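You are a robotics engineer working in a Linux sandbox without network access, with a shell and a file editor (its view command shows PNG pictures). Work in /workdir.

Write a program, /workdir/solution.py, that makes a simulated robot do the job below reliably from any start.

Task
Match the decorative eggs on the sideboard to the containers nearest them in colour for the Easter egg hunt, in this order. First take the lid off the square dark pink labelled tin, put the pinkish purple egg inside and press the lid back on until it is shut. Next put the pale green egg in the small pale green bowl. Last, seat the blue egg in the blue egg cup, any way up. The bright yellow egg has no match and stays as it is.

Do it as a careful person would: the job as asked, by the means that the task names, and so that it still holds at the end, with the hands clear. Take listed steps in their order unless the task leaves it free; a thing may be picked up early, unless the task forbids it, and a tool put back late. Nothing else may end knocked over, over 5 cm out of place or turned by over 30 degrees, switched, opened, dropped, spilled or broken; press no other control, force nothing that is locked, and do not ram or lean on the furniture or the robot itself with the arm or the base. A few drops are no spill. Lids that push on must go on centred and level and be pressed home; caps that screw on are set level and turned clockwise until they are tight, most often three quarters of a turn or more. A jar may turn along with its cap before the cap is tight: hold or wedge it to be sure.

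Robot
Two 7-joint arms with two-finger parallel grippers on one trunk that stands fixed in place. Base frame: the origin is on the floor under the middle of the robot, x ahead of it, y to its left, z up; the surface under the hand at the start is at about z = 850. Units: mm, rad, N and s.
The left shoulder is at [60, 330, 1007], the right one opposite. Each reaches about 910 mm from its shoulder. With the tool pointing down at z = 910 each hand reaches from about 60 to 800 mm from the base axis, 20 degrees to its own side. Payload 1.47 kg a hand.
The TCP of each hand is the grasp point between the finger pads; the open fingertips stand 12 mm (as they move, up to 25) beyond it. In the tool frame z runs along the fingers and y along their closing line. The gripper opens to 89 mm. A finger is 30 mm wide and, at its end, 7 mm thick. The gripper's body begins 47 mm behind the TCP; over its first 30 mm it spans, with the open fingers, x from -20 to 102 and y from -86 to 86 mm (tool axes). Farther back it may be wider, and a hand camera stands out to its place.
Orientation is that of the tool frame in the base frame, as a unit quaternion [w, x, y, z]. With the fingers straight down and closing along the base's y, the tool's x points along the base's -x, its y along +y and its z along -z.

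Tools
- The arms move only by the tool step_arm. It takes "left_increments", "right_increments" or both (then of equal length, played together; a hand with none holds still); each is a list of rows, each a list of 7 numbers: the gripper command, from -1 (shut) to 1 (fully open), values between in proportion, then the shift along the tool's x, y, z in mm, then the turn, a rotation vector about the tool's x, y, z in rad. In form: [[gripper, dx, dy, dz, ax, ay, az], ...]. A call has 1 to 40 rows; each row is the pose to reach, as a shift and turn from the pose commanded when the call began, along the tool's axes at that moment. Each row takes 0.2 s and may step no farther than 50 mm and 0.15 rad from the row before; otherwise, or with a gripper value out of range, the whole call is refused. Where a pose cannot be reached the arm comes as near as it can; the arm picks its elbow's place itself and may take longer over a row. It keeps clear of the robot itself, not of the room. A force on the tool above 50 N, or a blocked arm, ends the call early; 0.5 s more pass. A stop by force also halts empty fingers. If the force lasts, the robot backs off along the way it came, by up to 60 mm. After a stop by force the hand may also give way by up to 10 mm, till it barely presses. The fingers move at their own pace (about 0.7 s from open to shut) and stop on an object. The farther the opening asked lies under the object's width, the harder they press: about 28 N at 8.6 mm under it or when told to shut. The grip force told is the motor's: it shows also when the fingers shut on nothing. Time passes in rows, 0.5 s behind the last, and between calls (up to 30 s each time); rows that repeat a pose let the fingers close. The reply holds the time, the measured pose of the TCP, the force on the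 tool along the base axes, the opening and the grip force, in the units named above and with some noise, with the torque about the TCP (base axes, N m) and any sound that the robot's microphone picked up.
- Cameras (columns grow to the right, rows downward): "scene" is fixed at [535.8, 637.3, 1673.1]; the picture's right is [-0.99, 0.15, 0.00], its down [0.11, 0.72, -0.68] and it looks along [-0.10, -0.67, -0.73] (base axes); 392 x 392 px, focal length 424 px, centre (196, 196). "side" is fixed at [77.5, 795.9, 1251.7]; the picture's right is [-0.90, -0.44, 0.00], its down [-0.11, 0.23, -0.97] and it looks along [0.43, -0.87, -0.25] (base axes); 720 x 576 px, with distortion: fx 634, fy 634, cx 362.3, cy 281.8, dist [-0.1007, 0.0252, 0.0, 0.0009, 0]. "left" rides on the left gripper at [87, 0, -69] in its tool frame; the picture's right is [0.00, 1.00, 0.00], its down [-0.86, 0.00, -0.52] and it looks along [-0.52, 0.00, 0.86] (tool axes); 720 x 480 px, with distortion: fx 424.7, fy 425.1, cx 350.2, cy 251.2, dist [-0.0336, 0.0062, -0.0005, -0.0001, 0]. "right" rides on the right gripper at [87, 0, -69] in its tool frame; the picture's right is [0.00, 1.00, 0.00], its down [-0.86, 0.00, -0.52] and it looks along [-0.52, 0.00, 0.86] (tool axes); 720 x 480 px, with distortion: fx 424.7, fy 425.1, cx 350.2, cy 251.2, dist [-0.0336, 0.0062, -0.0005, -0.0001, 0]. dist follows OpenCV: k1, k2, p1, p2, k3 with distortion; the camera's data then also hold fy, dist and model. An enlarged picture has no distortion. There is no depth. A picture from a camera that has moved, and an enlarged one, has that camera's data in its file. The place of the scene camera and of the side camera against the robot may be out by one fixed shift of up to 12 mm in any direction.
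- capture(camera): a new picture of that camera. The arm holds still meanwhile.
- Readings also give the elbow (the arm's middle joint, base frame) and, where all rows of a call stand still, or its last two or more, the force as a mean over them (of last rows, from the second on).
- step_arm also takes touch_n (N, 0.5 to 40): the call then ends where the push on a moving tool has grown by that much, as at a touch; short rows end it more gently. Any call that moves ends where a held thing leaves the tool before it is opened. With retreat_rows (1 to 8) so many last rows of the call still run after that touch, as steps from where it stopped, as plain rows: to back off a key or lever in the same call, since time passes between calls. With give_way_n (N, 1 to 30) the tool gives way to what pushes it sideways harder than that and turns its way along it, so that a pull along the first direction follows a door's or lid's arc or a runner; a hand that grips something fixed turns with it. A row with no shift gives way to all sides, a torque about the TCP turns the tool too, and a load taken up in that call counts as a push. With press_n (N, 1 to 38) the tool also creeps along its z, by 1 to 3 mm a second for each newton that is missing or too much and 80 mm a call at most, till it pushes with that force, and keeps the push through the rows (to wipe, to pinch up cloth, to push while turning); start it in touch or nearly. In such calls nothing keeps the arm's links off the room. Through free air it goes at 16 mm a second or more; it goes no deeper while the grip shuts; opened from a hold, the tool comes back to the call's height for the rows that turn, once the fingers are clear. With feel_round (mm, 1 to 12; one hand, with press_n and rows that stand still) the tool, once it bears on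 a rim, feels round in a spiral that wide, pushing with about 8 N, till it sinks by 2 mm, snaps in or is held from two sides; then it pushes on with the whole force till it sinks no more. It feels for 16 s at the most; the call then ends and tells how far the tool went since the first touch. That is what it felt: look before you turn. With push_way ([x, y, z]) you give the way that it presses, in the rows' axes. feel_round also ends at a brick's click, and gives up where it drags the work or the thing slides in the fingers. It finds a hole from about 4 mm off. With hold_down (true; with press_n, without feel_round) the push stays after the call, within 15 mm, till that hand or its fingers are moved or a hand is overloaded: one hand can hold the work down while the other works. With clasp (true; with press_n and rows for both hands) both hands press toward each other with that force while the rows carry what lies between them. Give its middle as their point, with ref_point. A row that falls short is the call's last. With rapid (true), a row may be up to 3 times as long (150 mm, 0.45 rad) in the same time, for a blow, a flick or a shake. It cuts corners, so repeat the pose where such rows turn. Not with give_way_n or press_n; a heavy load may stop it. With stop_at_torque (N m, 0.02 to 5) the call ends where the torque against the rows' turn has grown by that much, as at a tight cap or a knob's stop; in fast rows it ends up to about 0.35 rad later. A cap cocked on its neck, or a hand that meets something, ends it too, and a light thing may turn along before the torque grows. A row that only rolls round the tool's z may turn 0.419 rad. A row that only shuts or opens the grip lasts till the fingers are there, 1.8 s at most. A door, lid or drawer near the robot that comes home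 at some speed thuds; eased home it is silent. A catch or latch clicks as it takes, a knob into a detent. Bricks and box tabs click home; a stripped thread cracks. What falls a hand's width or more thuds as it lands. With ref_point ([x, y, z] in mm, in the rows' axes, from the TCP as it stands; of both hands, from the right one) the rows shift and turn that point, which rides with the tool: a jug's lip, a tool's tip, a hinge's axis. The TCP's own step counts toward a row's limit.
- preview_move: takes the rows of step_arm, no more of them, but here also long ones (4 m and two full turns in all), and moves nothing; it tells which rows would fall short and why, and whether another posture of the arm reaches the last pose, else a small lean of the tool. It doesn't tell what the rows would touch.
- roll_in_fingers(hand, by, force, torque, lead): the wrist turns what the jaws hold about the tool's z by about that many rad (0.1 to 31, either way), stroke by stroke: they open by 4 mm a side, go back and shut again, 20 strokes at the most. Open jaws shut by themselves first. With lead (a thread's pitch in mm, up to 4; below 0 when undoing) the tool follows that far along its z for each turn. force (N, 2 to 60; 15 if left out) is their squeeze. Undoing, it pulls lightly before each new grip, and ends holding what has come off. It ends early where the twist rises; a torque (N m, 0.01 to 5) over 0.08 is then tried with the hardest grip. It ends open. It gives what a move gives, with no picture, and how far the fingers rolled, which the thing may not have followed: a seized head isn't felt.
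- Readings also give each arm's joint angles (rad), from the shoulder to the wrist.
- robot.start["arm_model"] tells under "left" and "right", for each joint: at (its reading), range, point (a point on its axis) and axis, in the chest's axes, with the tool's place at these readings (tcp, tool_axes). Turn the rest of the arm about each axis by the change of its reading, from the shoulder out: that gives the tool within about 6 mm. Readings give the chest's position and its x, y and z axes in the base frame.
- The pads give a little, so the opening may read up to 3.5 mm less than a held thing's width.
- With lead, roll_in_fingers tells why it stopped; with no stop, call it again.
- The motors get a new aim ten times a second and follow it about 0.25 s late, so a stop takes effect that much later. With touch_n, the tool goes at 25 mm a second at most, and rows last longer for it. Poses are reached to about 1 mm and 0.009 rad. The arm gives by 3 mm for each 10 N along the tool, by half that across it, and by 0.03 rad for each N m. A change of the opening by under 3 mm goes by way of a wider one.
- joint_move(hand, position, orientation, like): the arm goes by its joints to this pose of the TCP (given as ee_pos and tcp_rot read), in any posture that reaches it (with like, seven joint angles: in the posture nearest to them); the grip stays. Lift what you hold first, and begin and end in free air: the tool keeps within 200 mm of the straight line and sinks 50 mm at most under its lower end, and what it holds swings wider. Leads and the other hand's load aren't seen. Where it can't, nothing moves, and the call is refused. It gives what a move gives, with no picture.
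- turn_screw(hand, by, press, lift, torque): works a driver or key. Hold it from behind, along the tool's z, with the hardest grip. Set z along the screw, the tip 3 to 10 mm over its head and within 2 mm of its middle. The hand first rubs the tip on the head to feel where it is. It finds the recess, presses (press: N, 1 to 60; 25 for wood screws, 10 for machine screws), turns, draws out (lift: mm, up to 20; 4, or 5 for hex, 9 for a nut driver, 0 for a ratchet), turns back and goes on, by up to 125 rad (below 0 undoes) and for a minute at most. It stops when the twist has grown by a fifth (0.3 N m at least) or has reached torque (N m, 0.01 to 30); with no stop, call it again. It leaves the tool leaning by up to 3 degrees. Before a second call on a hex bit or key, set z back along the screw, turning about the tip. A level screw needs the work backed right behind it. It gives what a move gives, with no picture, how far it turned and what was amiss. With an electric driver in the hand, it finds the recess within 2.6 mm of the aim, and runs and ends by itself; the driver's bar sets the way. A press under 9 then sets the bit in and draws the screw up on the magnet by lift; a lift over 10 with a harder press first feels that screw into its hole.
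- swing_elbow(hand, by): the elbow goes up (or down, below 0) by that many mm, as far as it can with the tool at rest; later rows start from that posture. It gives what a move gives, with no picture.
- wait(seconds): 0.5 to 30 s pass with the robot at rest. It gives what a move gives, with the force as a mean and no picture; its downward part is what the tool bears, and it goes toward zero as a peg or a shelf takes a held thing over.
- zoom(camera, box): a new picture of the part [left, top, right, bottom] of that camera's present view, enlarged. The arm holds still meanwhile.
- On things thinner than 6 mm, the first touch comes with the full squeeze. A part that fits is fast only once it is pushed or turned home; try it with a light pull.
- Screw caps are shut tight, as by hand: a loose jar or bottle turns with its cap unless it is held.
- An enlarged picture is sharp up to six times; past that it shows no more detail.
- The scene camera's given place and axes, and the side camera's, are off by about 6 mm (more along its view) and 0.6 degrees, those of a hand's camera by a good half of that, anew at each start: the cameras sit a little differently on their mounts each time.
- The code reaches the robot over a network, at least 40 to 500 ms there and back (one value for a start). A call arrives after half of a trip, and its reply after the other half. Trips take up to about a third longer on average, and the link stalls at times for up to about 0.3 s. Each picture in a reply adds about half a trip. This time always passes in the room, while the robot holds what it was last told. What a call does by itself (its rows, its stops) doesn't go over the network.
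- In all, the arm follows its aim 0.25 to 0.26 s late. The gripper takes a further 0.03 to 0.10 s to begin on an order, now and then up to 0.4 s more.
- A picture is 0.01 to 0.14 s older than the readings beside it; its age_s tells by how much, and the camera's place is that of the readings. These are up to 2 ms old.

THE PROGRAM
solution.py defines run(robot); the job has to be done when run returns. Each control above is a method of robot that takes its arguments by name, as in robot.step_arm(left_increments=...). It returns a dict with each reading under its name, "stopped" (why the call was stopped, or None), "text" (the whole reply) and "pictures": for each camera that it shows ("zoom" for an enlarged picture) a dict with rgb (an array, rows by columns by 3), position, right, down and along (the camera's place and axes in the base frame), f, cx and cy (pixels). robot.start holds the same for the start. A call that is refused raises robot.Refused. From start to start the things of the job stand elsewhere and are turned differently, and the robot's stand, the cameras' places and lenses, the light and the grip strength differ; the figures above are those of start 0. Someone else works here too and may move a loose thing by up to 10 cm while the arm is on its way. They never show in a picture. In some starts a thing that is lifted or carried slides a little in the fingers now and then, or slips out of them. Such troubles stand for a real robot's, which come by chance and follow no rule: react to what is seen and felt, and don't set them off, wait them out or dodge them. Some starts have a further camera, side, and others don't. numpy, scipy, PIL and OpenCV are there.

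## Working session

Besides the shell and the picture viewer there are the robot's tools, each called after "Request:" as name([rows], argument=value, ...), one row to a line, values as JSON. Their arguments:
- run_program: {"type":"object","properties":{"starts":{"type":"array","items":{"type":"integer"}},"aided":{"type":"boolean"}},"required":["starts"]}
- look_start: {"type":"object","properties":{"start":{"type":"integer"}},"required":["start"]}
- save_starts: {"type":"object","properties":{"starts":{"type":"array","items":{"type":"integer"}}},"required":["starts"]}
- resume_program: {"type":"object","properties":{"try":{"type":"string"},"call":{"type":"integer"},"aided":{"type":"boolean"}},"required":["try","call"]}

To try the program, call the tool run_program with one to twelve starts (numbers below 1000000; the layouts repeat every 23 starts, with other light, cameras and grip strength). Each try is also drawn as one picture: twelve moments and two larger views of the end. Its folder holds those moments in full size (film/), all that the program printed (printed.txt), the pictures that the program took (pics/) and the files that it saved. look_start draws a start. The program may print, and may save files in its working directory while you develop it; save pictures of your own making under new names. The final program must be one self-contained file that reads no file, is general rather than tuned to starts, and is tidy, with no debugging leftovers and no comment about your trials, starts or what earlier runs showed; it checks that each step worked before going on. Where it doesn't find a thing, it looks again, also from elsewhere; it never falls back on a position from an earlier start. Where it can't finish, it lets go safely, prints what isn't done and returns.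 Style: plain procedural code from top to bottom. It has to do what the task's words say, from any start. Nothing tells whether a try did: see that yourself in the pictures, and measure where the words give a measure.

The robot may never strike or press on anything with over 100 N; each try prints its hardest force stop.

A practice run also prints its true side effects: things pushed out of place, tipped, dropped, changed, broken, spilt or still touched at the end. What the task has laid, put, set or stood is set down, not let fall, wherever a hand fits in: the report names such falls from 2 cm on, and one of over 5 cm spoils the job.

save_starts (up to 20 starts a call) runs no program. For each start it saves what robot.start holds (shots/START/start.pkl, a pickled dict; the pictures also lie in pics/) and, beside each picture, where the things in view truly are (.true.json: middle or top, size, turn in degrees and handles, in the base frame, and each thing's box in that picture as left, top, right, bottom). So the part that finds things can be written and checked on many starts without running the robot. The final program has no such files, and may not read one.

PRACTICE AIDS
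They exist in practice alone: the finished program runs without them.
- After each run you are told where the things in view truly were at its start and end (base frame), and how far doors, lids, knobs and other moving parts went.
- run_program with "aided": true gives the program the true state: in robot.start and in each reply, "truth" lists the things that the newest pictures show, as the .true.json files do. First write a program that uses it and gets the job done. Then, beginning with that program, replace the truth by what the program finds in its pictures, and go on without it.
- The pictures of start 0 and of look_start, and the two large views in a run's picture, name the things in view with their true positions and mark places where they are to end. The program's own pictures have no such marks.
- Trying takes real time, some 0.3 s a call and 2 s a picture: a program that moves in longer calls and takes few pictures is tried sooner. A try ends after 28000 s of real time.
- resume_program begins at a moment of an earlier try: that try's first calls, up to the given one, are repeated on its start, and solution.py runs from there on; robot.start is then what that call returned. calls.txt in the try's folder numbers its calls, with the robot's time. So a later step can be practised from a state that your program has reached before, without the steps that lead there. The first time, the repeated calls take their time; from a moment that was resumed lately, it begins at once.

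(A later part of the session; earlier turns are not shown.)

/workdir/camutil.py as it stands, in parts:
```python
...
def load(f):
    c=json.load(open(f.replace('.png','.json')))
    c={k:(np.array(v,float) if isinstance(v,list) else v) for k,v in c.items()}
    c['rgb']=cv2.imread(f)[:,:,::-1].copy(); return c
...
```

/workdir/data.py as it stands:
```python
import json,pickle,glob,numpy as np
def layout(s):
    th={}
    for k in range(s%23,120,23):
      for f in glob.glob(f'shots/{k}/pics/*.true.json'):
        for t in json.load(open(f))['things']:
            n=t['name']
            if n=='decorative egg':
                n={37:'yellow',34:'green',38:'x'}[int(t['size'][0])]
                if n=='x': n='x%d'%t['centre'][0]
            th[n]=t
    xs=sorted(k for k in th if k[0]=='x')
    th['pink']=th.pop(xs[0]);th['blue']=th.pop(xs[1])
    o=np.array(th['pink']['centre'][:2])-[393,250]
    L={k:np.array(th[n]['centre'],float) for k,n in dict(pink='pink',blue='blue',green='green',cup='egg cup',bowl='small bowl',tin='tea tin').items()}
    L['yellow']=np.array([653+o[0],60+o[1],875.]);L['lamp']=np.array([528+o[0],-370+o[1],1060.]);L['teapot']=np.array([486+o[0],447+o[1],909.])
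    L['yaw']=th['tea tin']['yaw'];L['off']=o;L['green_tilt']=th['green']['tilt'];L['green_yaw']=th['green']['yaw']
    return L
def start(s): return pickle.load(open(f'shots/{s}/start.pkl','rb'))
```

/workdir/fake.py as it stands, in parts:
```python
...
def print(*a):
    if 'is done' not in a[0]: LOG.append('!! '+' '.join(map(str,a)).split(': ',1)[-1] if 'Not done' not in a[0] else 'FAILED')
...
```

```bash
cd /workdir && sed -n 1,300p src/4_task.py
```

```text
# ---------------------------------------------------------------- ways to look, grip and let go

def viewpoints(point, distance, elevations, azimuths):
    """Options from which a hand camera looks at a point; the first elevation is the best."""
    options = []
    for elevation, azimuth in itertools.product(elevations, azimuths):
        rotation = frame(azimuth, elevation - 31)
        pose = point - rotation @ (LENS + distance * LENS_AXES[2]), rotation
        options.append((pose, pose, abs(elevation - elevations[0]) / 30))
    return options


def finger_drop(rotation, opening):
    """Height of the fingers' lowest corner over the TCP."""
    return fingertip(opening) * rotation[2, 2] - 15 * abs(rotation[2, 0]) - (opening / 2 + 10) * abs(rotation[2, 1])


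def lid_grip_height(rotation):
    """Height of the TCP over the lid's lower edge, when the fingers end just short of that."""
    return 2 - finger_drop(rotation, LID_WIDTH)


def lid_grips(place, seat):
    options = []
    for k, pitch, draw in itertools.product(range(4), range(60, 121, 10), (0, 1)):
        rotation = frame(place[3] + k * np.pi / 2, pitch)
        position = place[:3] + (seat + lid_grip_height(rotation)) * UP
        hover = position + 65 * UP - 35 * draw * heading(place[3] + k * np.pi / 2)
        options.append(((hover, rotation), (position, rotation), abs(pitch - 90) / 40 + 0.3 * draw))
    return options


def tin_holds(place, hand):
    """Options to hold the tin under its lid, from the hand's own side rather than from the far one."""
    options = []
    stances = (25, 20, 58), (15, 16, 60), (8, 16, 68), (35, 25, 52), (135, -30, 48), (145, -27, 58)
    for k, (pitch, short, height) in itertools.product(range(4), stances):
        azimuth = place[3] + k * np.pi / 2
        position, rotation = place[:3] - short * heading(azimuth) + height * UP, frame(azimuth, pitch)
        cost = 0.5 * (pitch > 90) + 6 * max(0, SIDES[hand] * rotation[1, 2])
        options.append(((position - 55 * rotation[:, 2], rotation), (position, rotation), cost))
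    return options


def lid_releases(hold, place, seat=LID_SEAT):
    """Options that bring a lid, held like this, level and square onto the tin or the sideboard."""
    (offset, axes), options = hold, []
    for k in range(4):
        rotation = turn((place[3] + k * np.pi / 2) * UP) @ axes.T
        position = place[:3] + seat * UP - rotation @ offset
        # From a hover that is drawn back, the camera sees the tin's whole rim past the lid.
        lifts = [-rotation @ [40, 0, 95], -rotation @ [35, 0, 60], 50 * UP] if seat else [50 * UP]
        options += [((position + lift, rotation), (position, rotation), cost) for cost, lift in enumerate(lifts)]
    return options


def egg_grips(name, place):
    width, lying = EGGS[name][0], place[4] > 1
    depth, best = {"pink": (7, 90), "green": (12, 75), "blue": (11, 115)}[name]
    options = []
    for k, pitch, roll in itertools.product(range(24), range(best % 10 + 20, 146, 10), (0, 0.25, -0.25)):
        askew = abs(np.sin(k * np.pi / 12)) * lying
        if name != "blue" or askew < 0.3:
            rotation = frame(place[3] + k * np.pi / 12, pitch) @ turn([roll, 0, 0])
            position = place[:3] - (fingertip(width) - depth) * rotation[:, 2]
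            position[2] = max(position[2], TABLE + 3 - finger_drop(rotation, width))
            hover = position - 50 * rotation[:, 2] + 35 * UP
            options.append(((hover, rotation), (position, rotation), 2 * askew + abs(pitch - best) / 60 + 4 * abs(roll)))
    return options


def egg_releases(name, hold, home, place):
    """Options that leave an egg, held like this, in a container or on the sideboard."""
    (offset, axes), width, options = hold, EGGS[name][0], []
    if home == "open tin":
        # The fingers fit into the tin across its corners.
        for k, pitch in itertools.product(range(4), (90, 82, 98, 75, 105)):
            rotation = frame(place[3] + np.pi / 4 + k * np.pi / 2, pitch)
            position = place[:3] + (TIN_HEIGHT - 20) * UP - (4 + abs(pitch - 90) / 3) * rotation[:, 2]
            options.append(((position - 85 * rotation[:, 2], rotation), (position, rotation), abs(pitch - 90) / 10))
        return options
    for k, pitch in itertools.product(range(24), range(15, 146, 10)):
        rotation = frame(k * np.pi / 12, pitch)
        centre, upright = rotation @ offset, (rotation @ axes)[2, 2]
        if home != "cup" and 40 < pitch < 120:
            bottom = (SHAPES[name][0] @ (rotation @ axes).T)[:, 2].min() + centre[2]
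            height = BOWL_FLOOR * (home == "bowl") - min(bottom, finger_drop(rotation, width))
            lifts, cost = [80 * UP], abs(pitch - 75) / 60 + 4 * min(abs(upright), 1.1 - upright) * (home == "table")
        elif home == "cup" and abs(upright) > 0.95:
            # From a hover that is drawn back, the camera sees the cup past the egg.
            height = CUP_HEIGHT + 1 - finger_drop(rotation, width)
            lifts = [max(0, 40 + draw * rotation[2, 2]) * UP - draw * rotation[:, 2] for draw in (90, 55)]
            cost = 20 * (1 - abs(upright)) + 0.3 * (upright > 0)
        else:
            continue
        position = place[:3] - centre * [1, 1, 0] + height * UP
        options += [((position + lift, rotation), (position, rotation), cost + k) for k, lift in enumerate(lifts)]
    return options


# ---------------------------------------------------------------- finding and reaching

def park(hand):
    """Take an empty hand out of the way, to where its camera overlooks the sideboard."""
    side = SIDES[hand]
    poses = [(np.array([x, side * y, TABLE + 420]), frame(np.pi + side * yaw, 90))
             for x, y, yaw in itertools.product((230, 190), (230, 300), (0, 0.3, -0.3))]
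    if not arms[hand]["load"] and all(pose_gap(tool_pose(hand), pose) > 10 for pose in poses):
        options = [(pose, pose, 0.1 * k) for k, pose in enumerate(poses)]
        travel(hand, rank(hand, options, arms[hand]["opening"]))


def overview():
    for hand in HANDS:
        park(hand)
    for hand in HANDS:
        look(hand)


def inspect(point, distance, azimuths):
    """Look down at a point with the handier empty hand. Gives the view, or None where there is no room."""
    options = viewpoints(point, distance, (80, 65), azimuths)
    ranks = {hand: rank(hand, options, arms[hand]["opening"]) for hand in HANDS if not arms[hand]["load"]}
    hand = best_hand(ranks)
    try:
        travel(hand, ranks[hand])
    except NoWay:
        return None
    return look(hand)


def best_hand(ranks):
    return max(ranks, key=lambda hand: ranks[hand][0][3] if ranks[hand] else -np.inf)


def known(name):
    return any(form in things for form in forms(name))


def search(names):
    """Look for missing things: from the parking places, then from closer by, all over the sideboard."""
    if all(map(known, names)):
        return
    near = min((tool_pose(hand)[0] for hand in HANDS), key=lambda position: position[2])
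    overview()
    points = [np.array([link["wall"] - depth, y, TABLE]) for depth in (110, 330) for y in (-400, -200, 0, 200, 400)]
    for point in sorted(points, key=lambda point: np.linalg.norm(point - near)):
        if all(map(known, names)):
            break
        inspect(point, 350, np.arange(12) * np.pi / 6)
    for hand in HANDS:
        park(hand)


def require(*names):
    search(names)
    for name in names:
        if name not in things:
            raise Trouble(f"the {name if name in TINS else title(name)} is nowhere to be seen")


def nearest_option(options, pose):
    """The option whose end is most like a pose, if it is much like it."""
    gaps = [pose_gap(end, pose) + 2 * cost for _, end, cost in options]
    best = options[np.argmin(gaps)] if options else None
    return best if best and pose_gap(best[1], pose) < 20 else None


def approach(hands, name, options_at, opening, goal=None, sequel=None):
    """Hover at a thing with the handier of these hands, and see it from there.

    Gives the hand and its end pose for where the thing is now. The sequel ranks the moves to the
    goal that can follow an option.
    """
    touching, blind = (name, "table"), []
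    for _ in range(6):
        require(name, goal or name)
        options = [(hover, end, cost + 2 * sum(pose_gap(hover, pose) < 40 for pose in blind))
                   for hover, end, cost in options_at(things[name])]
        ranks = {hand: rank(hand, options, opening, touching) for hand in hands}
        if sequel:
            ranks = {hand: rank_with_sequel(ranks[hand], lambda entry: sequel(hand, options[entry[0]], entry))
                     for hand in hands}
        hand = best_hand(ranks)
        if not ranks[hand]:
            raise NoWay(f"there is no room for a hand at the {title(name)}")
        if pose_gap(tool_pose(other_hand(hand)), options[ranks[hand][0][0]][0]) < 350:
            park(other_hand(hand))
        if not arms[hand]["load"] and abs(arms[hand]["opening"] - opening) > 2:
            set_fingers(hand, opening)
        hover, end, _ = options[travel(hand, ranks[hand])]
        if name not in look(hand)["seen"]:
            blind.append(hover)
            things.pop(name, None)
            continue
        fresh = nearest_option(options_at(things[name]), end)
        if fresh:
            way = [[part[None] for part in pose] for pose in (hover, fresh[1])]
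            if follow(hand, posture(hand)[None], *way, opening, touching)[1] > 0.5:
                arms[hand]["way out"] = [hover]
                return hand, fresh[1]
    raise Trouble(f"the {title(name)} does not stay where it was seen")


def grasp(hand, name, least, most):
    """Shut the fingers on a thing and check its width."""
    if not least < set_fingers(hand, least - 10) < most:
        raise Trouble(f"the fingers missed the {title(name)}")


def take_up(hand, name, place):
    """Lift what the fingers have gripped, and see how it sits in them."""
    arms[hand].update(load=name, hold=held_like(tool_pose(hand), pose_of(place)))
    withdraw(hand)
    look(hand)


def lay_down(hand):
    """Lay a hand's load on a free part of the sideboard near by."""
    name, hold, near = arms[hand]["load"], arms[hand]["hold"], tool_pose(hand)[0]
    spots = [np.array([x, y, TABLE]) for x in link["wall"] - TABLE_DEPTH + np.arange(85, 360, 30)
             for y in near[1] + np.arange(-300, 301, 30)]
    rooms = np.min([distance_to(other, place, np.array(spots) + 15 * UP) for other, place in things.items()], axis=0)
    costs = np.linalg.norm((spots - near)[:, :2], axis=1) / 100 + np.maximum(0, 120 - rooms) / 15
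    options = []
    for k in [k for k in np.argsort(costs) if rooms[k] > 70][:40 if name == "lid" else 6]:
        if name == "lid":
            ways = [way for place in resting_places(name, *spots[k][:2])[::2] for way in lid_releases(hold, place, 0)]
        else:
            ways = egg_releases(name, hold, "table", spots[k])
        options += [(hover, end, cost + costs[k]) for hover, end, cost in ways]
    hover, end, _ = options[travel(hand, rank(hand, options, min(OPEN, arms[hand]["opening"] + 10), ("table",)))]
    arms[hand]["way out"] = [hover]
    glide(hand, end[0] - 20 * UP, end[1], pace=4, touch=2)
    set_fingers(hand, min(OPEN, arms[hand]["opening"] + 10))
    withdraw(hand)
    look(hand)


# ---------------------------------------------------------------- the job

def close_on_lid(hand, position, rotation):
    if glide(hand, position, rotation, touch=4):
        raise Trouble("a finger came down on the lid")
    grasp(hand, "lid", LID_WIDTH - 5, LID_WIDTH + 3)


def grip_lid(name, seat, *sequel):
    """Grip the lid where it sits or lies. Gives the hand."""
    hand, end = approach(HANDS, name, lambda place: lid_grips(place, seat), OPEN, *sequel)
    arms[hand]["way out"].append((end[0] + 28 * UP, end[1]))
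    glide(hand, *arms[hand]["way out"][-1])
    close_on_lid(hand, *end)
    return hand


def grip_tin(hand, hover, end):
    arms[hand]["way out"] = [hover]
    if glide(hand, *end, touch=4):
        raise Trouble("a finger met the tin")
    grasp(hand, "tin", TIN_WIDTH - 4, TIN_WIDTH + 3)


def lid_is_fast(hand):
    """Lift the gripped lid a little: a lid that is shut takes the tin along, which is then set down again."""
    shift(hand, 7 * UP, pace=2)
    fast = burden(hand) > TIN_WEIGHT / 2
    if fast:
        shift(hand, -40 * UP, pace=2, touch=5)
    return fast


def keep_lid(hand):
    """The lid that a hand has gripped on the tin is loose, and so becomes its load."""
    remember("open tin", things["shut tin"])
    tool, place = tool_pose(hand), things["open tin"].copy()
    place[2] = tool[0][2] - lid_grip_height(tool[1])
    arms[hand].update(load="lid", hold=held_like(tool, pose_of(place)))


def pull_lid_off():
    """One hand pulls the lid up while the other holds the tin down."""
    def holds_beside(hand, _, entry):
        partner = np.array([entry[2], 0.6 * entry[2] + 0.4 * entry[1]])
        return rank(other_hand(hand), tin_holds(things["shut tin"], other_hand(hand)), OPEN, ("shut tin",), partner)

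    hand = grip_lid("shut tin", LID_SEAT, "shut tin", holds_beside)
    helper, (position, rotation) = other_hand(hand), tool_pose(hand)
    holds = tin_holds(things["shut tin"], helper)
    raised = solve(hand, posture(hand)[None], position + 28 * UP, rotation, 5)[0][0]
    set_fingers(helper, OPEN)
    ranked = rank(helper, holds, OPEN, ("shut tin",), np.array([posture(hand), raised]))
    grip_tin(helper, *holds[travel(helper, ranked)][:2])
    shift(hand, 22 * UP, pace=4)
    set_fingers(helper, OPEN)
    if link["readings"][hand + "_gripper_width"] < LID_WIDTH - 5 or lid_is_fast(hand):
        raise Trouble("the lid does not come off")
    keep_lid(hand)
```

```bash
cd /workdir && sed -n 300,600p src/4_task.py; cat src/8_log.py; cat ed.py
```

```text
    keep_lid(hand)
    withdraw(helper)
    park(helper)
    withdraw(hand)
    look(hand)


def open_tin():
    if "pink" in done:
        return
    search(["shut tin"])
    if "open tin" not in things and not holder("lid"):
        pull_lid_off()
    if holder("lid"):
        lay_down(holder("lid"))
        overview()
    require("open tin")


def within_reach(name):
    """The worth of the best grip that each hand has on an egg, if it has one."""
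    ranks = [rank(hand, egg_grips(name, things[name]), EGGS[name][0] + 24, (name, "table")) for hand in HANDS]
    return [ranked[0][3] for ranked in ranks if ranked]


def make_room(name):
    """Shift the tin a little, so that a hand gets at an egg beside it."""
    require("shut tin")
    tin, moves = things["shut tin"], []
    for move in [TIN_SHIFT * heading(k * np.pi / 6) for k in range(12)]:
        things["shut tin"] = tin + np.append(move, [0, 0])
        middle = things["shut tin"][:3] + 15 * UP
        room = min(*(distance_to(other, things[other], middle) for other in things if other != "shut tin"),
                   link["wall"] - middle[0], middle[0] - link["wall"] + TABLE_DEPTH)
        if room > 62:
            moves += [(worth, *move) for worth in within_reach(name)]
    things["shut tin"] = tin
    if not moves:
        raise NoWay(f"there is no room for a hand at the {title(name)}")
    hand = grip_lid("shut tin", LID_SEAT)
    shift(hand, 5 * UP, pace=2)
    shift(hand, np.array(max(moves)[1:]), pace=5)
    shift(hand, -8 * UP, pace=1.5, touch=8)
    set_fingers(hand, OPEN)
    things["shut tin"] = tin + np.append(max(moves)[1:], [0, 0])
    position, rotation = tool_pose(hand)
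    arms[hand]["way out"] = [(position + 65 * UP, rotation)]
    withdraw(hand)
    look(hand)
    overview()


def pick_egg(name, *sequel):
    width, length = EGGS[name]
    hand, end = approach(HANDS, name, lambda place: egg_grips(name, place), width + 24, *sequel)
    glide(hand, (arms[hand]["aim"][0] + end[0]) / 2, end[1])
    if glide(hand, *end, touch=3):
        raise Trouble(f"a finger met something at the {title(name)}")
    grasp(hand, name, width - 5, length + 3)
    take_up(hand, name, things.pop(name))


def set_egg_in(name):
    """Lower a held egg into its container and let it go. Gives the view from above afterwards."""
    def releases(place):
        return egg_releases(name, arms[hand]["hold"], home, place)

    hand, home = holder(name), HOMES[name]
    end = approach((hand,), home, releases, EGGS[name][0])[1]
    rise = 25 * (UP if home == "cup" else -end[1][:, 2])
    if glide(hand, end[0] + rise, end[1], touch=3):
        raise Trouble(f"the {title(name)} met the rim of the {title(home)}")
    arms[hand]["way out"].append(arms[hand]["aim"])
    look(hand)
    option = nearest_option(releases(things[home]), end) if home in things else None
    if not option:
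        raise Trouble(f"the {title(home)} or the {title(name)} has moved")
    if home == "cup":
        end = option[1]
        glide(hand, end[0] + rise, end[1])
    if glide(hand, end[0] - 6 * UP * (home == "bowl"), end[1], pace=4, touch=2):
        if tool_pose(hand)[0][2] > end[0][2] + 10:
            raise Trouble(f"the {title(name)} met the rim of the {title(home)}")
        shift(hand, UP)
    set_fingers(hand, arms[hand]["opening"] + (5 if home == "open tin" else 10))
    withdraw(hand)
    return look(hand)


def seen_at_home(name):
    """Look into an egg's container from above, from two sides if need be."""
    for side in (0, np.pi):
        require(HOMES[name])
        view = inspect(things[HOMES[name]][:3] + 40 * UP, 260, side + np.arange(6) * np.pi / 6)
        if view and HOMES[name] in view["seen"] and name not in things and egg_inside(view, name):
            return True
    return False


def move_egg(name):
    """Pick an egg up, set it in its container and see that it is there."""
    def releases_after(hand, option, _):
        hold = held_like(option[1], pose_of(things[name]))
        return rank(hand, egg_releases(name, hold, home, things[home]), EGGS[name][0], (home, "table"))

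    home = HOMES[name]
    if name in done:
        return
    if not holder(name):
        if name not in things and seen_at_home(name):
            done.add(name)
            overview()
            return
        require(home, name)
        if not within_reach(name):
            make_room(name)
        try:
            pick_egg(name, home, releases_after)
        except NoWay:
            # No one grip does for both the egg and its container: change the grip on the sideboard.
            pick_egg(name)
            lay_down(holder(name))
            pick_egg(name, home, releases_after)
    view = set_egg_in(name)
    if name in things or not (home in things and egg_inside(view, name) or seen_at_home(name)):
        search([name])
        if name in things:
            raise Trouble(f"the {title(name)} did not stay in the {title(home)}")
        print(f"The {title(name)} was let go in the {title(home)}; it does not show there, nor anywhere else.")
    done.add(name)
    overview()


def set_lid_on():
    """Pick the lid up, and tap lightly till it slips over the tin's rim. Gives the hand."""
    def releases_after(hand, option, _):
        options = lid_releases(held_like(option[1], pose_of(things["lid"])), things["open tin"])
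        return rank(hand, options, LID_WIDTH, ("open tin",))

    if not holder("lid"):
        take_up(grip_lid("lid", 0, "open tin", releases_after), "lid", things.pop("lid"))
    hand = holder("lid")
    seated, rotation = approach((hand,), "open tin", lambda tin: lid_releases(arms[hand]["hold"], tin), LID_WIDTH)[1]
    arms[hand]["way out"].append((seated + 30 * UP, rotation))
    for along, across, twist in TAPS:
        position = seated + along * np.cross(UP, rotation[:, 1]) + across * rotation[:, 1]
        glide(hand, position + 21 * UP, turn(twist * UP) @ rotation, pace=10)
        shift(hand, -16 * UP, pace=3, touch=3)
        if tool_pose(hand)[0][2] < seated[2] + 8:
            arms[hand]["load"] = None
            remember("shut tin", things["open tin"])
            return hand
    raise NoWay("the lid does not go over the rim")


def press_lid(hand):
    """Press the lid home by its sides, or else with shut fingers on its top. Gives whether it is fast."""
    shift(hand, -12 * UP, pace=2, touch=16)
    if lid_is_fast(hand):
        return True
    shift(hand, -12 * UP, pace=2, touch=3)
    rotation, seat = arms[hand]["aim"][1], things["shut tin"][:3] + LID_SEAT * UP
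    over = seat - fingertip(0) * rotation[:, 2] * [1, 1, 0] + (LID_HEIGHT + 20 - finger_drop(rotation, 0)) * UP
    set_fingers(hand, OPEN)
    glide(hand, over, rotation)
    set_fingers(hand, 0)
    shift(hand, -35 * UP, pace=2, touch=25)
    glide(hand, over, rotation)
    set_fingers(hand, OPEN)
    close_on_lid(hand, seat + lid_grip_height(rotation) * UP, rotation)
    return lid_is_fast(hand)


def shut_tin():
    """Set the lid on the tin and press it home; a lid that is found on the tin is tried with a light pull."""
    if "lid" in done:
        return
    search(["open tin"])
    if "shut tin" in things:
        hand = grip_lid("shut tin", LID_SEAT)
        fast = lid_is_fast(hand)
    else:
        hand = set_lid_on()
        fast = press_lid(hand)
    if not fast:
        keep_lid(hand)
        raise NoWay("the lid is not shut")
    set_fingers(hand, OPEN)
    withdraw(hand)
    look(hand)
    overview()
    require("shut tin")
    done.add("lid")


def prepare(robot):
    """Set up the models of the arms."""
    for store in (things, done, link):
        store.clear()
    link.update(robot=robot, readings=robot.start)
    for hand in HANDS:
        model = {key: np.array(value, float) for key, value in robot.start["arm_model"][hand].items()}
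        model["chest"] = np.array(robot.start["chest position"], float)
        chain = np.vstack([model["point"][:1], model["point"], model["tcp"]])
        model["sense"] = np.sign(((chain[2:] - chain[:-2]) * model["axis"]).sum(1))
        arms[hand] = {"model": model, "opening": robot.start[hand + "_gripper_width"], "command": 1.0,
                      "load": None, "aim": tool_pose(hand), "way out": []}


def calibrate(pictures):
    """Learn the hand cameras' mounts and colours, the wall and the things. Gives whether the pictures were clear."""
    qualities = []
    for hand in HANDS:
        mount, quality = fit_mount(pictures[hand], arms[hand]["opening"])
        arms[hand].update(mount=mount, cast=colour_cast(pictures[hand]["rgb"]))
        qualities.append(quality)
    views = [make_view(hand, pictures[hand]) for hand in HANDS[::-1]]
    link["wall"] = find_wall(views)
    if min(qualities) < 0.35 or not link["wall"]:
        return False
    for view in views:
        recognise(view)
    return True


def survey():
    """Find the sideboard and all that stands on it; where a picture is unclear, from farther back."""
    pictures = link["robot"].start["pictures"]
    for _ in range(ATTEMPTS):
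        if calibrate(pictures):
            overview()
            search([name for name in SHAPES if name != "lid"])
            return
        for hand in HANDS:
            shift(hand, np.array([-30, 15 * SIDES[hand], 0]))
        pictures = {hand: link["robot"].capture(camera=hand)["pictures"][hand] for hand in HANDS}
    raise Trouble("the sideboard does not show clearly")


def back_off(let_go):
    """After trouble the hands let go of what they have not lifted, or of everything, and go back the way they came."""
    for hand in sorted(HANDS, key=lambda each: tool_pose(each)[0][2]):
        if arms[hand]["way out"] and not arms[hand]["load"]:
            set_fingers(hand, min(OPEN, link["readings"][hand + "_gripper_width"] + 12))
        withdraw(hand)
    link["robot"].wait(seconds=3)
    for hand in HANDS:
        if let_go and arms[hand]["load"]:
            lay_down(hand)
    overview()


def do_job():
    """Take the steps in their order; after trouble, back off and go on with the first that isn't done."""
    steps = [open_tin, lambda: move_egg("pink"), shut_tin, lambda: move_egg("green"), lambda: move_egg("blue")]
    failures, number, trouble = [0] * len(steps), 0, None
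    while done != set(GOALS) and max(failures) < ATTEMPTS:
        try:
            if trouble:
                back_off(isinstance(trouble, NoWay))
            for number, action in enumerate(steps):
                action()
        except (Trouble, link["robot"].Refused) as fresh:
            print(f"Trouble: {fresh}.")
            trouble = fresh
        failures[number] += 1
    if done != set(GOALS):
        back_off(True)


def run(robot):
    prepare(robot)
    try:
        survey()
        do_job()
    except (Trouble, robot.Refused) as trouble:
        print(f"Trouble: {trouble}.")
    missing = [words for goal, words in GOALS.items() if goal not in done]
    print("Not done: " + "; ".join(missing) + "." if missing else "The job is done.")


# ---- development only
import pickle, time, traceback, sys
np.set_printoptions(precision=1, suppress=True, linewidth=200)
LOGF = []
def say(*a):
    with open('log.txt', 'a') as f: _print(f"{link['readings']['clock']:6.1f}", *a, file=f)
_print = print
def print(*a): _print(f"[{link['readings']['clock']:.0f}]", *a); say('PRINT', *a)
def note(reply, hand, aim, _f=note):
    link['readings'] = reply
    ex = [l[:200].replace('the force on the tool changed by as much as was asked','touch') for l in reply['text'].split('\n') if not l.startswith(('left', 'right', 'clock', 'chest', 'stops so'))]
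    fr = sys._getframe(1)
    while fr.f_code.co_name in ('step', 'hop', 'glide', 'shift', 'travel', 'go_along'): fr = fr.f_back
    say(link['robot'].n, fr.f_code.co_name, hand[0], np.array(reply[hand + '_ee_pos']), 'e', np.array(reply[hand + '_ee_pos']) - aim[0], 'F', np.array(reply.get(hand + '_mean force', reply[hand + '_contact_force'])), 'w', reply[hand + '_gripper_width'], *ex)
    return _f(reply, hand, aim)
class Tap:
    def __init__(s, r): s.r = r; s.start = r.start; s.Refused = r.Refused; s.n = 0
    def __getattr__(s, n):
        def call(**k):
            try: rep = getattr(s.r, n)(**k)
            except s.Refused as e: say('REFUSED', n, str(e), k if n == 'joint_move' else '', posture(k['hand']).tolist() if 'hand' in k else ''); _print('refused', n, str(e)[:60]); raise
            s.n += 1; return rep
        return call
    def capture(s, camera):
        rep = s.r.capture(camera=camera); k = dict(rep['pictures'][camera]); s.n += 1
        k['png'] = cv2.imencode('.png', k.pop('rgb'))[1]
        LOGF.append(dict(hand=camera, pic=k, truth=rep.get('truth'), things={n: p.copy() for n, p in things.items()}, link={a: b for a, b in link.items() if a not in ('robot', 'readings')},
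                         readings={a: b for a, b in link['readings'].items() if a not in ('pictures', 'truth')},
                         arms={h: dict(arms[h]) for h in HANDS}, call=s.n))
        return rep
def look(hand, _f=look):
    old = {n: p.copy() for n, p in things.items()}; h0 = arms[hand].get('hold'); v = _f(hand); o = []
    LOGF[-1].update(after={n: p.copy() for n, p in things.items()}, seen=v['seen'], hold=arms[hand].get('hold'), why=sys._getframe(1).f_code.co_name)
    for n in SHAPES:
        if n in things and n not in old: o.append(f'NEW {n} {things[n][:2]}')
        elif n in old and n not in things: o.append(f'LOST {n}')
        elif n in v['seen']:
            d = np.linalg.norm((things[n] - old[n])[:2]); o.append(n[:4] + (f'{d:.0f}' if d < 12 else f' MOVED {d:.0f} to {things[n][:2]}'))
            if d >= 12 and n != 'teapot' or d > 25: _print(f"[{link['readings']['clock']:.0f}] moved", n, round(d))
    if arms[hand]['load']:
        h = arms[hand]['hold']; o.append(f"hold {h[0]} d {h[0] - h0[0]} {np.degrees(Rotation.from_matrix(h[1] @ h0[1].T).as_rotvec())}")
        if np.linalg.norm(h[0] - h0[0]) > 3 or abs(h[1] - h0[1]).max() > .1: _print(f"[{link['readings']['clock']:.0f}] slid", arms[hand]['load'], o[-1])
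    say('LOOK', len(LOGF) - 1, hand[0], LOGF[-1]['why'], *o)
    return v
def hop(hand, goal, _f=hop):
    _f(hand, goal)
    if abs(posture(hand) - goal).max() > .2: say('STRAYED', np.round(goal, 2).tolist(), posture(hand).round(2).tolist()); _print('strayed', round(abs(posture(hand) - goal).max(), 2))
def egg_inside(view, name, _f=egg_inside):
    r = _f(view, name); say('INSIDE', name, r)
    if not r: _print('not seen inside', name)
    return r
def run(robot, _f=run):
    try: _f(Tap(robot))
    finally:
        pickle.dump(LOGF, open('looks.pkl', 'wb')); print('cpu', round(time.process_time()), 'calls', link['robot'].n, 'taps', sum('set_lid_on' in l for l in open('log.txt')) // 2)
def sub(f,a,b):
    s=open(f).read();assert a in s,(f,a);open(f,'w').write(s.replace(a,b))
def between(f,a,b,new):
    s=open(f).read();i=s.index(a);j=s.index(b,i+1) if b else len(s);open(f,'w').write(s[:i]+new+s[j:])
H,V,M,T='src/1_head.py','src/2_vision.py','src/3_motion.py','src/4_task.py'
```

```bash
cd /workdir && cat t_err.py vd.py t_run.py t_start.py; ls runs | tr '\n' ' '
```

```text
exec(open('vd.py').read())
# error of each refit against the truth, with the share in view and the distance
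rows=[]
for run in sys.argv[1:]:
    s,L=looks(run);setup(s);TR=TT[s%23][0]
    for i,l in enumerate(L):
        if 'after' not in l: continue
        enter(s,l);v=make_view(l['hand'],l['pic'])
        for n in l['seen']:
            if n=='lid' or n not in l['after'] or n not in things: continue
            t=TR['shut tin' if n in TINS else n];p=l['after'][n];hid=hidden_for(v,n)
            sup,sh=edge_support(v,n,pose_of(p),hid);sup0=edge_support(v,n,pose_of(things[n]),hid)[0]
            rows.append((run,i,n,np.linalg.norm((p-t)[:2]),np.linalg.norm((things[n]-t)[:2]),sh,np.linalg.norm(v['position']-p[:3]),sup,sup0,l['why']))
pickle.dump(rows,open('/tmp/rows.pkl','wb'))
for n in SHAPES:
    R=np.array([r[3:9] for r in rows if r[2]==n])
    if len(R):
        print(n,len(R),' '.join(f"sh{a}-{b}: n{k.sum()} "+(f"{np.median(R[k,0]):.1f}/{np.percentile(R[k,0],95):.0f}/{R[k,0].max():.0f} |" if k.any() else '|') for a,b in((0,.5),(.5,.7),(.7,.9),(.9,9)) for k in [(R[:,2]>=a)&(R[:,2]<b)]))
for r in sorted(rows,key=lambda r:-r[3])[:22]: print(r[0],r[1],r[2],np.array(r[3:9]),r[9])
"""vision dev helpers"""
import pickle,sys,time,os,glob
exec(''.join(open('src/'+f).read() for f in('1_head.py','2_vision.py','3_motion.py','4_task.py')))
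from data import *
from mont import mont
np.set_printoptions(precision=2,suppress=True,linewidth=190)
def truth_things(s):
    L=layout(s);T={}
    for n in('lamp','teapot','bowl','cup'): T[n]=np.array([*L[n][:2],850,0,0.])
    T['shut tin']=np.array([*L['tin'][:2],850,np.radians(L['yaw']),0])
    for n in('pink','blue'): T[n]=np.array([L[n][0],L[n][1]-3.5,868,np.pi/2,np.pi/2])
    T['yellow']=np.array([*L['yellow'][:2],871.5,0,0])
    T['green']=np.array([*L['green'][:2],869,0,0]) if L['green'][2]>870 else np.array([*L['green'][:2],866,np.radians(L['green_yaw']-90),np.pi/2])
    return T,748+L['off'][0]
if os.path.exists('tt.pkl'): TT=pickle.load(open('tt.pkl','rb'))
else: TT=[truth_things(s) for s in range(23)];pickle.dump(TT,open('tt.pkl','wb'))
CA={};MO=pickle.load(open('mo.pkl','rb')) if os.path.exists('mo.pkl') else {}
def setup(s):
    st=start(s);things.clear();link.clear();link.update(readings=st)
    for hand in HANDS:
        model={k:np.array(v,float) for k,v in st['arm_model'][hand].items()}
        model['chest']=np.array(st['chest position'],float)
        chain=np.vstack([model['point'][:1],model['point'],model['tcp']])
        model['sense']=np.sign(((chain[2:]-chain[:-2])*model['axis']).sum(1))
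        if (s,hand) not in MO: MO[s,hand]=fit_mount(st['pictures'][hand],88.6)[0]
        arms[hand]={'model':model,'opening':88.6,'command':1.,'load':None,'aim':tool_pose(hand),'mount':MO[s,hand],'cast':colour_cast(st['pictures'][hand]['rgb']),'way out':[]};CA[s,hand]=arms[hand]['cast']
    return st
def looks(run):
    s=int(run.split('start')[1]);L=pickle.load(open(f'runs/{run}/looks.pkl','rb'))
    for l in L: l['pic']['rgb']=cv2.imdecode(l['pic']['png'],1)
    return s,L
def enter(s,l):
    link.update(l['link']);link['readings']=l['readings']
    for h in HANDS:
        m=l['arms'][h].get('mount',MO.get((s,h)));arms[h]=dict(l['arms'][h]);arms[h]['mount']=m;arms[h].setdefault('cast',CA[s,h])
    things.clear();things.update({n:p.copy() for n,p in l['things'].items()})
def draw(im,view,pieces,col=(0,255,0),k=1,o=(0,0)):
    for p in pieces:
        if ((p-view['position'])@view['axes'][2]).min()<20: continue
        h=cv2.convexHull(project(view,p).astype(np.float32))[:,0]
        cv2.polylines(im,[np.round((((h-o)+.5)*k-.5)*16).astype(np.int32)],True,col,1,cv2.LINE_AA,4)
def bgr(view,g=.75): return (255*(view['rgb'][:,:,::-1]/255.)**g).astype(np.uint8).copy()
exec(open('vd.py').read())
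_bp=match
def match(view,name,places,hidden,ls):
    q,p=_bp(view,name,places,hidden,ls);Q[name]=max(Q.get(name,0),q);return q,p
for run in sys.argv[1:]:
    s,L=looks(run);setup(s);ims=[]
    for i,l in enumerate(L):
        enter(s,l);T={n:p.copy() for n,p in things.items()};Q={};t=time.time()
        v=make_view(l['hand'],l['pic']);seen=recognise(v);im=bgr(v);o=[]
        for n in SHAPES:
            if n in seen and n in T: e=things[n]-T[n];o.append(f"{n[:4]} {Q[n]:.2f}/{np.hypot(*e[:2]):.0f}"+('P' if abs(e[4])>1 else ''))
            elif n in seen: o.append(f'NEW {n} {Q[n]:.2f} {things[n][:2].round()}')
            elif n in T and n not in things: o.append(f'LOST {n}')
            elif Q.get(n,0)>.3: o.append(f'({n[:4]} {Q[n]:.2f})')
            if n in things: draw(im,v,pieces_at(n,pose_of(things[n])),(0,255,0) if n in seen else (0,0,255))
        print(run[-7:],i,f'{time.time()-t:.1f}s',*o,sep=' | ');cv2.putText(im,str(i),(5,25),0,.9,(0,255,255),2);ims.append(im)
    cv2.imwrite(f'view/{run}.jpg',mont(ims,5,400),[1,90])
exec(open('vd.py').read())
Q={}
_bp=match
def match(view,name,places,hidden,ls):
    q,p=_bp(view,name,places,hidden,ls);t=T.get(name)
    ok=t is not None and np.linalg.norm(t[:2]-p[:2])<(25 if name in('lamp','teapot') else 10)
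    Q.setdefault((name,ok),[]).append((round(float(q),2),S,view['hand'][0],round(ls,2)));return q,p
E={};t0=time.time();R=range(int(sys.argv[1]),int(sys.argv[2]))
for S in R:
    st=setup(S);T,w=TT[S%23];V=[make_view(h,st['pictures'][h]) for h in HANDS]
    link['wall']=find_wall(V);E.setdefault('wall',[]).append([link['wall']-w,0,0])
    for v in V[::-1]: recognise(v)
    for n in T:
        if n not in things: print(S,'missing',n);continue
        e=things[n]-T[n];e[3]=np.degrees(wrap(e[3],np.pi/2 if 'tin' in n else np.pi));E.setdefault(n,[]).append([*e[:2],e[3]*(abs(e[4])<1)])
        if np.hypot(*e[:2])>(15 if n in('lamp','teapot') else 9): print(S,'off',n,e)
        elif abs(e[4])>1: print(S,'pose',n,e)
    for n in things:
        if n not in T: print(S,'extra',n,things[n])
print((time.time()-t0)/len(R))
for n in E: print(n,np.mean(E[n],0),np.std(E[n],0),np.abs(E[n]).max(0))
for k in sorted(Q): print(k,len(Q[k]),np.percentile([q[0] for q in Q[k]],[10,50,90]),sorted(Q[k],reverse=not k[1])[:4])
011_start0 013_start0 014_start0 015_start0 016_start0 016_start12 016_start7 017_start1 017_start2 017_start7 018_start10 018_start3 018_start4 018_start5 018_start6 018_start7 018_start8 018_start9 019_start4 020_start4 020_start6 021_start11 021_start13 021_start14 021_start15 021_start16 021_start17 021_start18 021_start19 021_start20 021_start21 021_start22 021_start8 
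```

```bash
cd /workdir && python - <<'E'
import pickle,numpy as np
np.set_printoptions(precision=2,suppress=True,linewidth=190)
rows=pickle.load(open('/tmp/rows.pkl','rb'))
print(len(rows),len({r[0] for r in rows}))
# err new, err old, share, dist, sup, sup0
for grp,names in (('eggs',('pink','blue','green','yellow')),('cont',('bowl','cup')),('tin',('shut tin','open tin')),('lamp',('lamp',)),('tea',('teapot',))):
    R=np.array([r[3:9] for r in rows if r[2] in names]);print(grp,len(R))
    for lab,k in (('sh<.5',R[:,2]<.5),('sh.5-.7',(R[:,2]>=.5)&(R[:,2]<.7)),('sh>.7 sup<.66',(R[:,2]>=.7)&(R[:,4]<.66)),('sh>.7 sup>.66 d<330',(R[:,2]>=.7)&(R[:,4]>=.66)&(R[:,3]<330)),('sh>.7 sup>.66 d330-600',(R[:,2]>=.7)&(R[:,4]>=.66)&(R[:,3]>=330)&(R[:,3]<600)),('sh>.7 sup>.66 d>600',(R[:,2]>=.7)&(R[:,4]>=.66)&(R[:,3]>=600))):
        if k.any(): print('  ',lab,k.sum(),'new',np.percentile(R[k,0],[50,90,100]),'old',np.percentile(R[k,1],[50,90,100]))
for why in ('approach','set_egg_in'):
  for n in ('pink','blue','green','bowl','cup','shut tin','open tin'):
    R=np.array([r[3:9] for r in rows if r[2]==n and r[9]==why and r[6]<300])
    if len(R): print(why,n,len(R),'share',np.percentile(R[:,2],[0,10,50]),'sup',np.percentile(R[:,4],[0,10,50]),'err',np.percentile(R[:,0],[50,90,100]))
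E
grep -n "slid\|LOOK" runs/021_start11/log.txt | sed -n 1,30p
```

```text
1770 16
eggs 668
   sh<.5 76 new [ 3.45  9.27 15.77] old [ 3.04  7.34 11.44]
   sh.5-.7 67 new [1.85 4.94 6.18] old [1.63 3.97 8.97]
   sh>.7 sup<.66 3 new [1.06 1.3  1.37] old [3.16 3.4  3.46]
   sh>.7 sup>.66 d<330 102 new [1.07 2.55 5.02] old [2.03 4.09 7.71]
   sh>.7 sup>.66 d330-600 148 new [2.06 3.82 7.01] old [ 2.23  4.37 15.77]
   sh>.7 sup>.66 d>600 272 new [ 2.68  4.82 11.58] old [ 2.51  5.05 11.58]
cont 549
   sh<.5 81 new [2.75 5.7  6.17] old [2.77 4.99 7.04]
   sh.5-.7 77 new [2.71 4.13 7.96] old [2.6  4.48 8.11]
   sh>.7 sup>.66 d<330 120 new [1.37 2.91 7.44] old [1.7  4.44 8.3 ]
   sh>.7 sup>.66 d330-600 100 new [1.5  3.48 5.28] old [1.64 3.63 8.41]
   sh>.7 sup>.66 d>600 171 new [3.17 5.92 8.41] old [2.61 5.64 8.14]
tin 284
   sh<.5 7 new [6.37 6.95 7.45] old [1.2  1.79 2.27]
   sh.5-.7 30 new [4.17 7.87 9.25] old [2.06 3.43 7.03]
   sh>.7 sup<.66 5 new [2.53 3.72 4.47] old [2.33 3.7  4.47]
   sh>.7 sup>.66 d<330 117 new [1.32 2.48 3.79] old [1.67 2.7  3.63]
   sh>.7 sup>.66 d330-600 88 new [1.98 3.38 5.73] old [ 2.69  7.53 10.33]
   sh>.7 sup>.66 d>600 37 new [ 1.96  8.83 10.33] old [1.64 3.01 8.61]
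lamp 145
   sh<.5 25 new [   3.39    9.42 1138.82] old [   2.29    6.38 1138.83]
   sh.5-.7 45 new [ 2.38  3.92 11.01] old [ 2.48  3.89 10.23]
   sh>.7 sup>.66 d<330 2 new [0.5  0.58 0.6 ] old [1.01 1.51 1.63]
   sh>.7 sup>.66 d330-600 2 new [1.56 2.15 2.29] old [ 6.23  9.46 10.26]
   sh>.7 sup>.66 d>600 71 new [2.59 3.44 6.52] old [2.8  4.06 8.19]
tea 124
   sh<.5 6 new [2.08 2.56 2.71] old [ 1.89  8.07 11.13]
   sh.5-.7 42 new [ 3.67  9.5  11.58] old [ 3.55  6.25 11.58]
   sh>.7 sup<.66 3 new [10.36 34.64 40.71] old [3.08 4.42 4.76]
   sh>.7 sup>.66 d330-600 13 new [3.59 4.94 5.45] old [3.72 5.4  8.84]
   sh>.7 sup>.66 d>600 60 new [3.59 5.3  6.14] old [ 3.7   6.24 40.71]
approach pink 16 share [1. 1. 1.] sup [0.95 0.96 0.97] err [0.97 1.79 1.99]
approach blue 34 share [0.33 0.43 1.  ] sup [0.62 0.76 0.97] err [ 2.    3.75 11.44]
approach green 18 share [0.76 1.   1.  ] sup [0.6  0.89 0.95] err [0.58 1.46 2.33]
approach bowl 32 share [0.33 0.68 1.17] sup [0.74 0.87 0.93] err [1.94 3.96 7.44]
approach cup 30 share [0.34 0.49 0.71] sup [0.71 0.82 0.94] err [0.82 1.58 2.01]
approach shut tin 20 share [0.56 1.27 1.56] sup [0.66 0.75 0.8 ] err [1.26 2.51 7.03]
approach open tin 33 share [1.01 1.06 1.16] sup [0.88 0.9  0.95] err [1.27 2.63 2.76]
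set_egg_in blue 6 share [0.49 0.53 0.77] sup [0.71 0.71 0.77] err [1.19 2.06 2.3 ]
set_egg_in green 4 share [0.69 0.79 1.  ] sup [0.95 0.96 0.97] err [1.54 2.21 2.44]
set_egg_in bowl 34 share [0.37 1.56 1.73] sup [0.82 0.85 0.92] err [1.63 2.27 4.34]
set_egg_in cup 28 share [0.33 0.37 1.  ] sup [0.79 0.87 0.95] err [0.49 1.2  2.01]
set_egg_in shut tin 6 share [0.49 0.52 1.07] sup [0.62 0.64 0.69] err [2.44 6.54 8.61]
set_egg_in open tin 32 share [1.19 1.41 1.5 ] sup [0.77 0.84 0.93] err [1.15 2.11 2.31]
3:   6.0 LOOK 0 l overview bowl2 teap3 cup0 shut0 pink0 blue0 gree4 yell0
4:   6.0 LOOK 1 r overview bowl3 lamp0 cup2 shut1 pink4 blue3 gree3
7:  15.5 LOOK 2 l approach shut2
28:  58.0 LOOK 3 l pull_lid_off open1 hold [-0.   0.2 16.7] d [-0.5  0.  -0. ] [-0. -0.  0.]
35:  73.3 LOOK 4 l lay_down NEW lid [422.8  23.1]
39:  81.3 LOOK 5 l overview bowl3 teap0 cup2 open1 lid2 pink4 blue3 gree1 yell0
40:  81.3 LOOK 6 r overview bowl3 lamp0 cup2 open2 lid2 pink4 blue3 gree1
44:  95.7 LOOK 7 l approach pink3 blue3
49: 105.3 LOOK 8 l take_up blue0 hold [-0.   0.1 16.1] d [ 0.1 -1.2 -0.2] [-0.3 -2.4  0.6]
52: 110.7 LOOK 9 l approach open1 lid1 gree1 hold [-1.1  0.1 16.1] d [-1. -0. -0.] [0. 0. 0.]
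54: 115.8 LOOK 10 l set_egg_in open0 lid0 gree1 hold [-2.1  0.1 16.1] d [-1.  0. -0.] [ 0. -0.  0.]
59: 125.2 LOOK 11 l set_egg_in cup2 open0 lid0 gree1
63: 130.2 LOOK 12 l overview bowl3 teap1 open1 lid2 blue2 gree1
64: 130.2 LOOK 13 r overview bowl3 lamp0 cup2 open1 lid2 blue2 gree1
67: 138.2 LOOK 14 r approach lid2
73: 148.1 LOOK 15 r take_up hold [-0.2 -0.3 19. ] d [-1.2  0.   2.6] [ 0.  12.1  0. ]
75: 151.7 LOOK 16 r approach open2 gree2 hold [-0.2 -0.3 19. ] d [ 0.  0. -0.] [ 0. -0. -0.]
149: 298.1 LOOK 17 r lay_down NEW lid [421.4  40.6]
152: 302.7 LOOK 18 l overview bowl3 teap0 open2 lid2 blue3 gree1
153: 302.7 LOOK 19 r overview bowl3 lamp0 cup1 open1 lid2 blue3 gree0
156: 311.1 LOOK 20 r approach lid1
162: 321.4 LOOK 21 r take_up hold [ 0.8  1.4 17.1] d [ 1. -0. -0.] [-0. -0. -0.]
164: 325.5 LOOK 22 r approach open1 hold [ 1.   1.4 17.1] d [ 0.2 -0.  -0. ] [0. 0. 0.]
174: 351.2 LOOK 23 r shut_tin shut2
177: 357.0 LOOK 24 l overview bowl2 teap0 shut3 blue2 gree0
178: 357.0 LOOK 25 r overview bowl3 lamp0 cup0 shut2 blue3 gree1
184: 374.3 LOOK 26 l approach gree2
189: 384.8 LOOK 27 l take_up hold [ 0.3  0.  13.6] d [ 0.5 -0.   0. ] [-0.  0. -0.]
191: 387.8 LOOK 28 l approach bowl5 yell3 hold [-1.3  0.  13.6] d [-1.6 -0.   0. ] [-0. -0. -0.]
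193: 392.1 LOOK 29 l set_egg_in bowl1 yell2 hold [-0.2  0.  13.6] d [ 1.1 -0.   0. ] [-0.  0. -0.]
```

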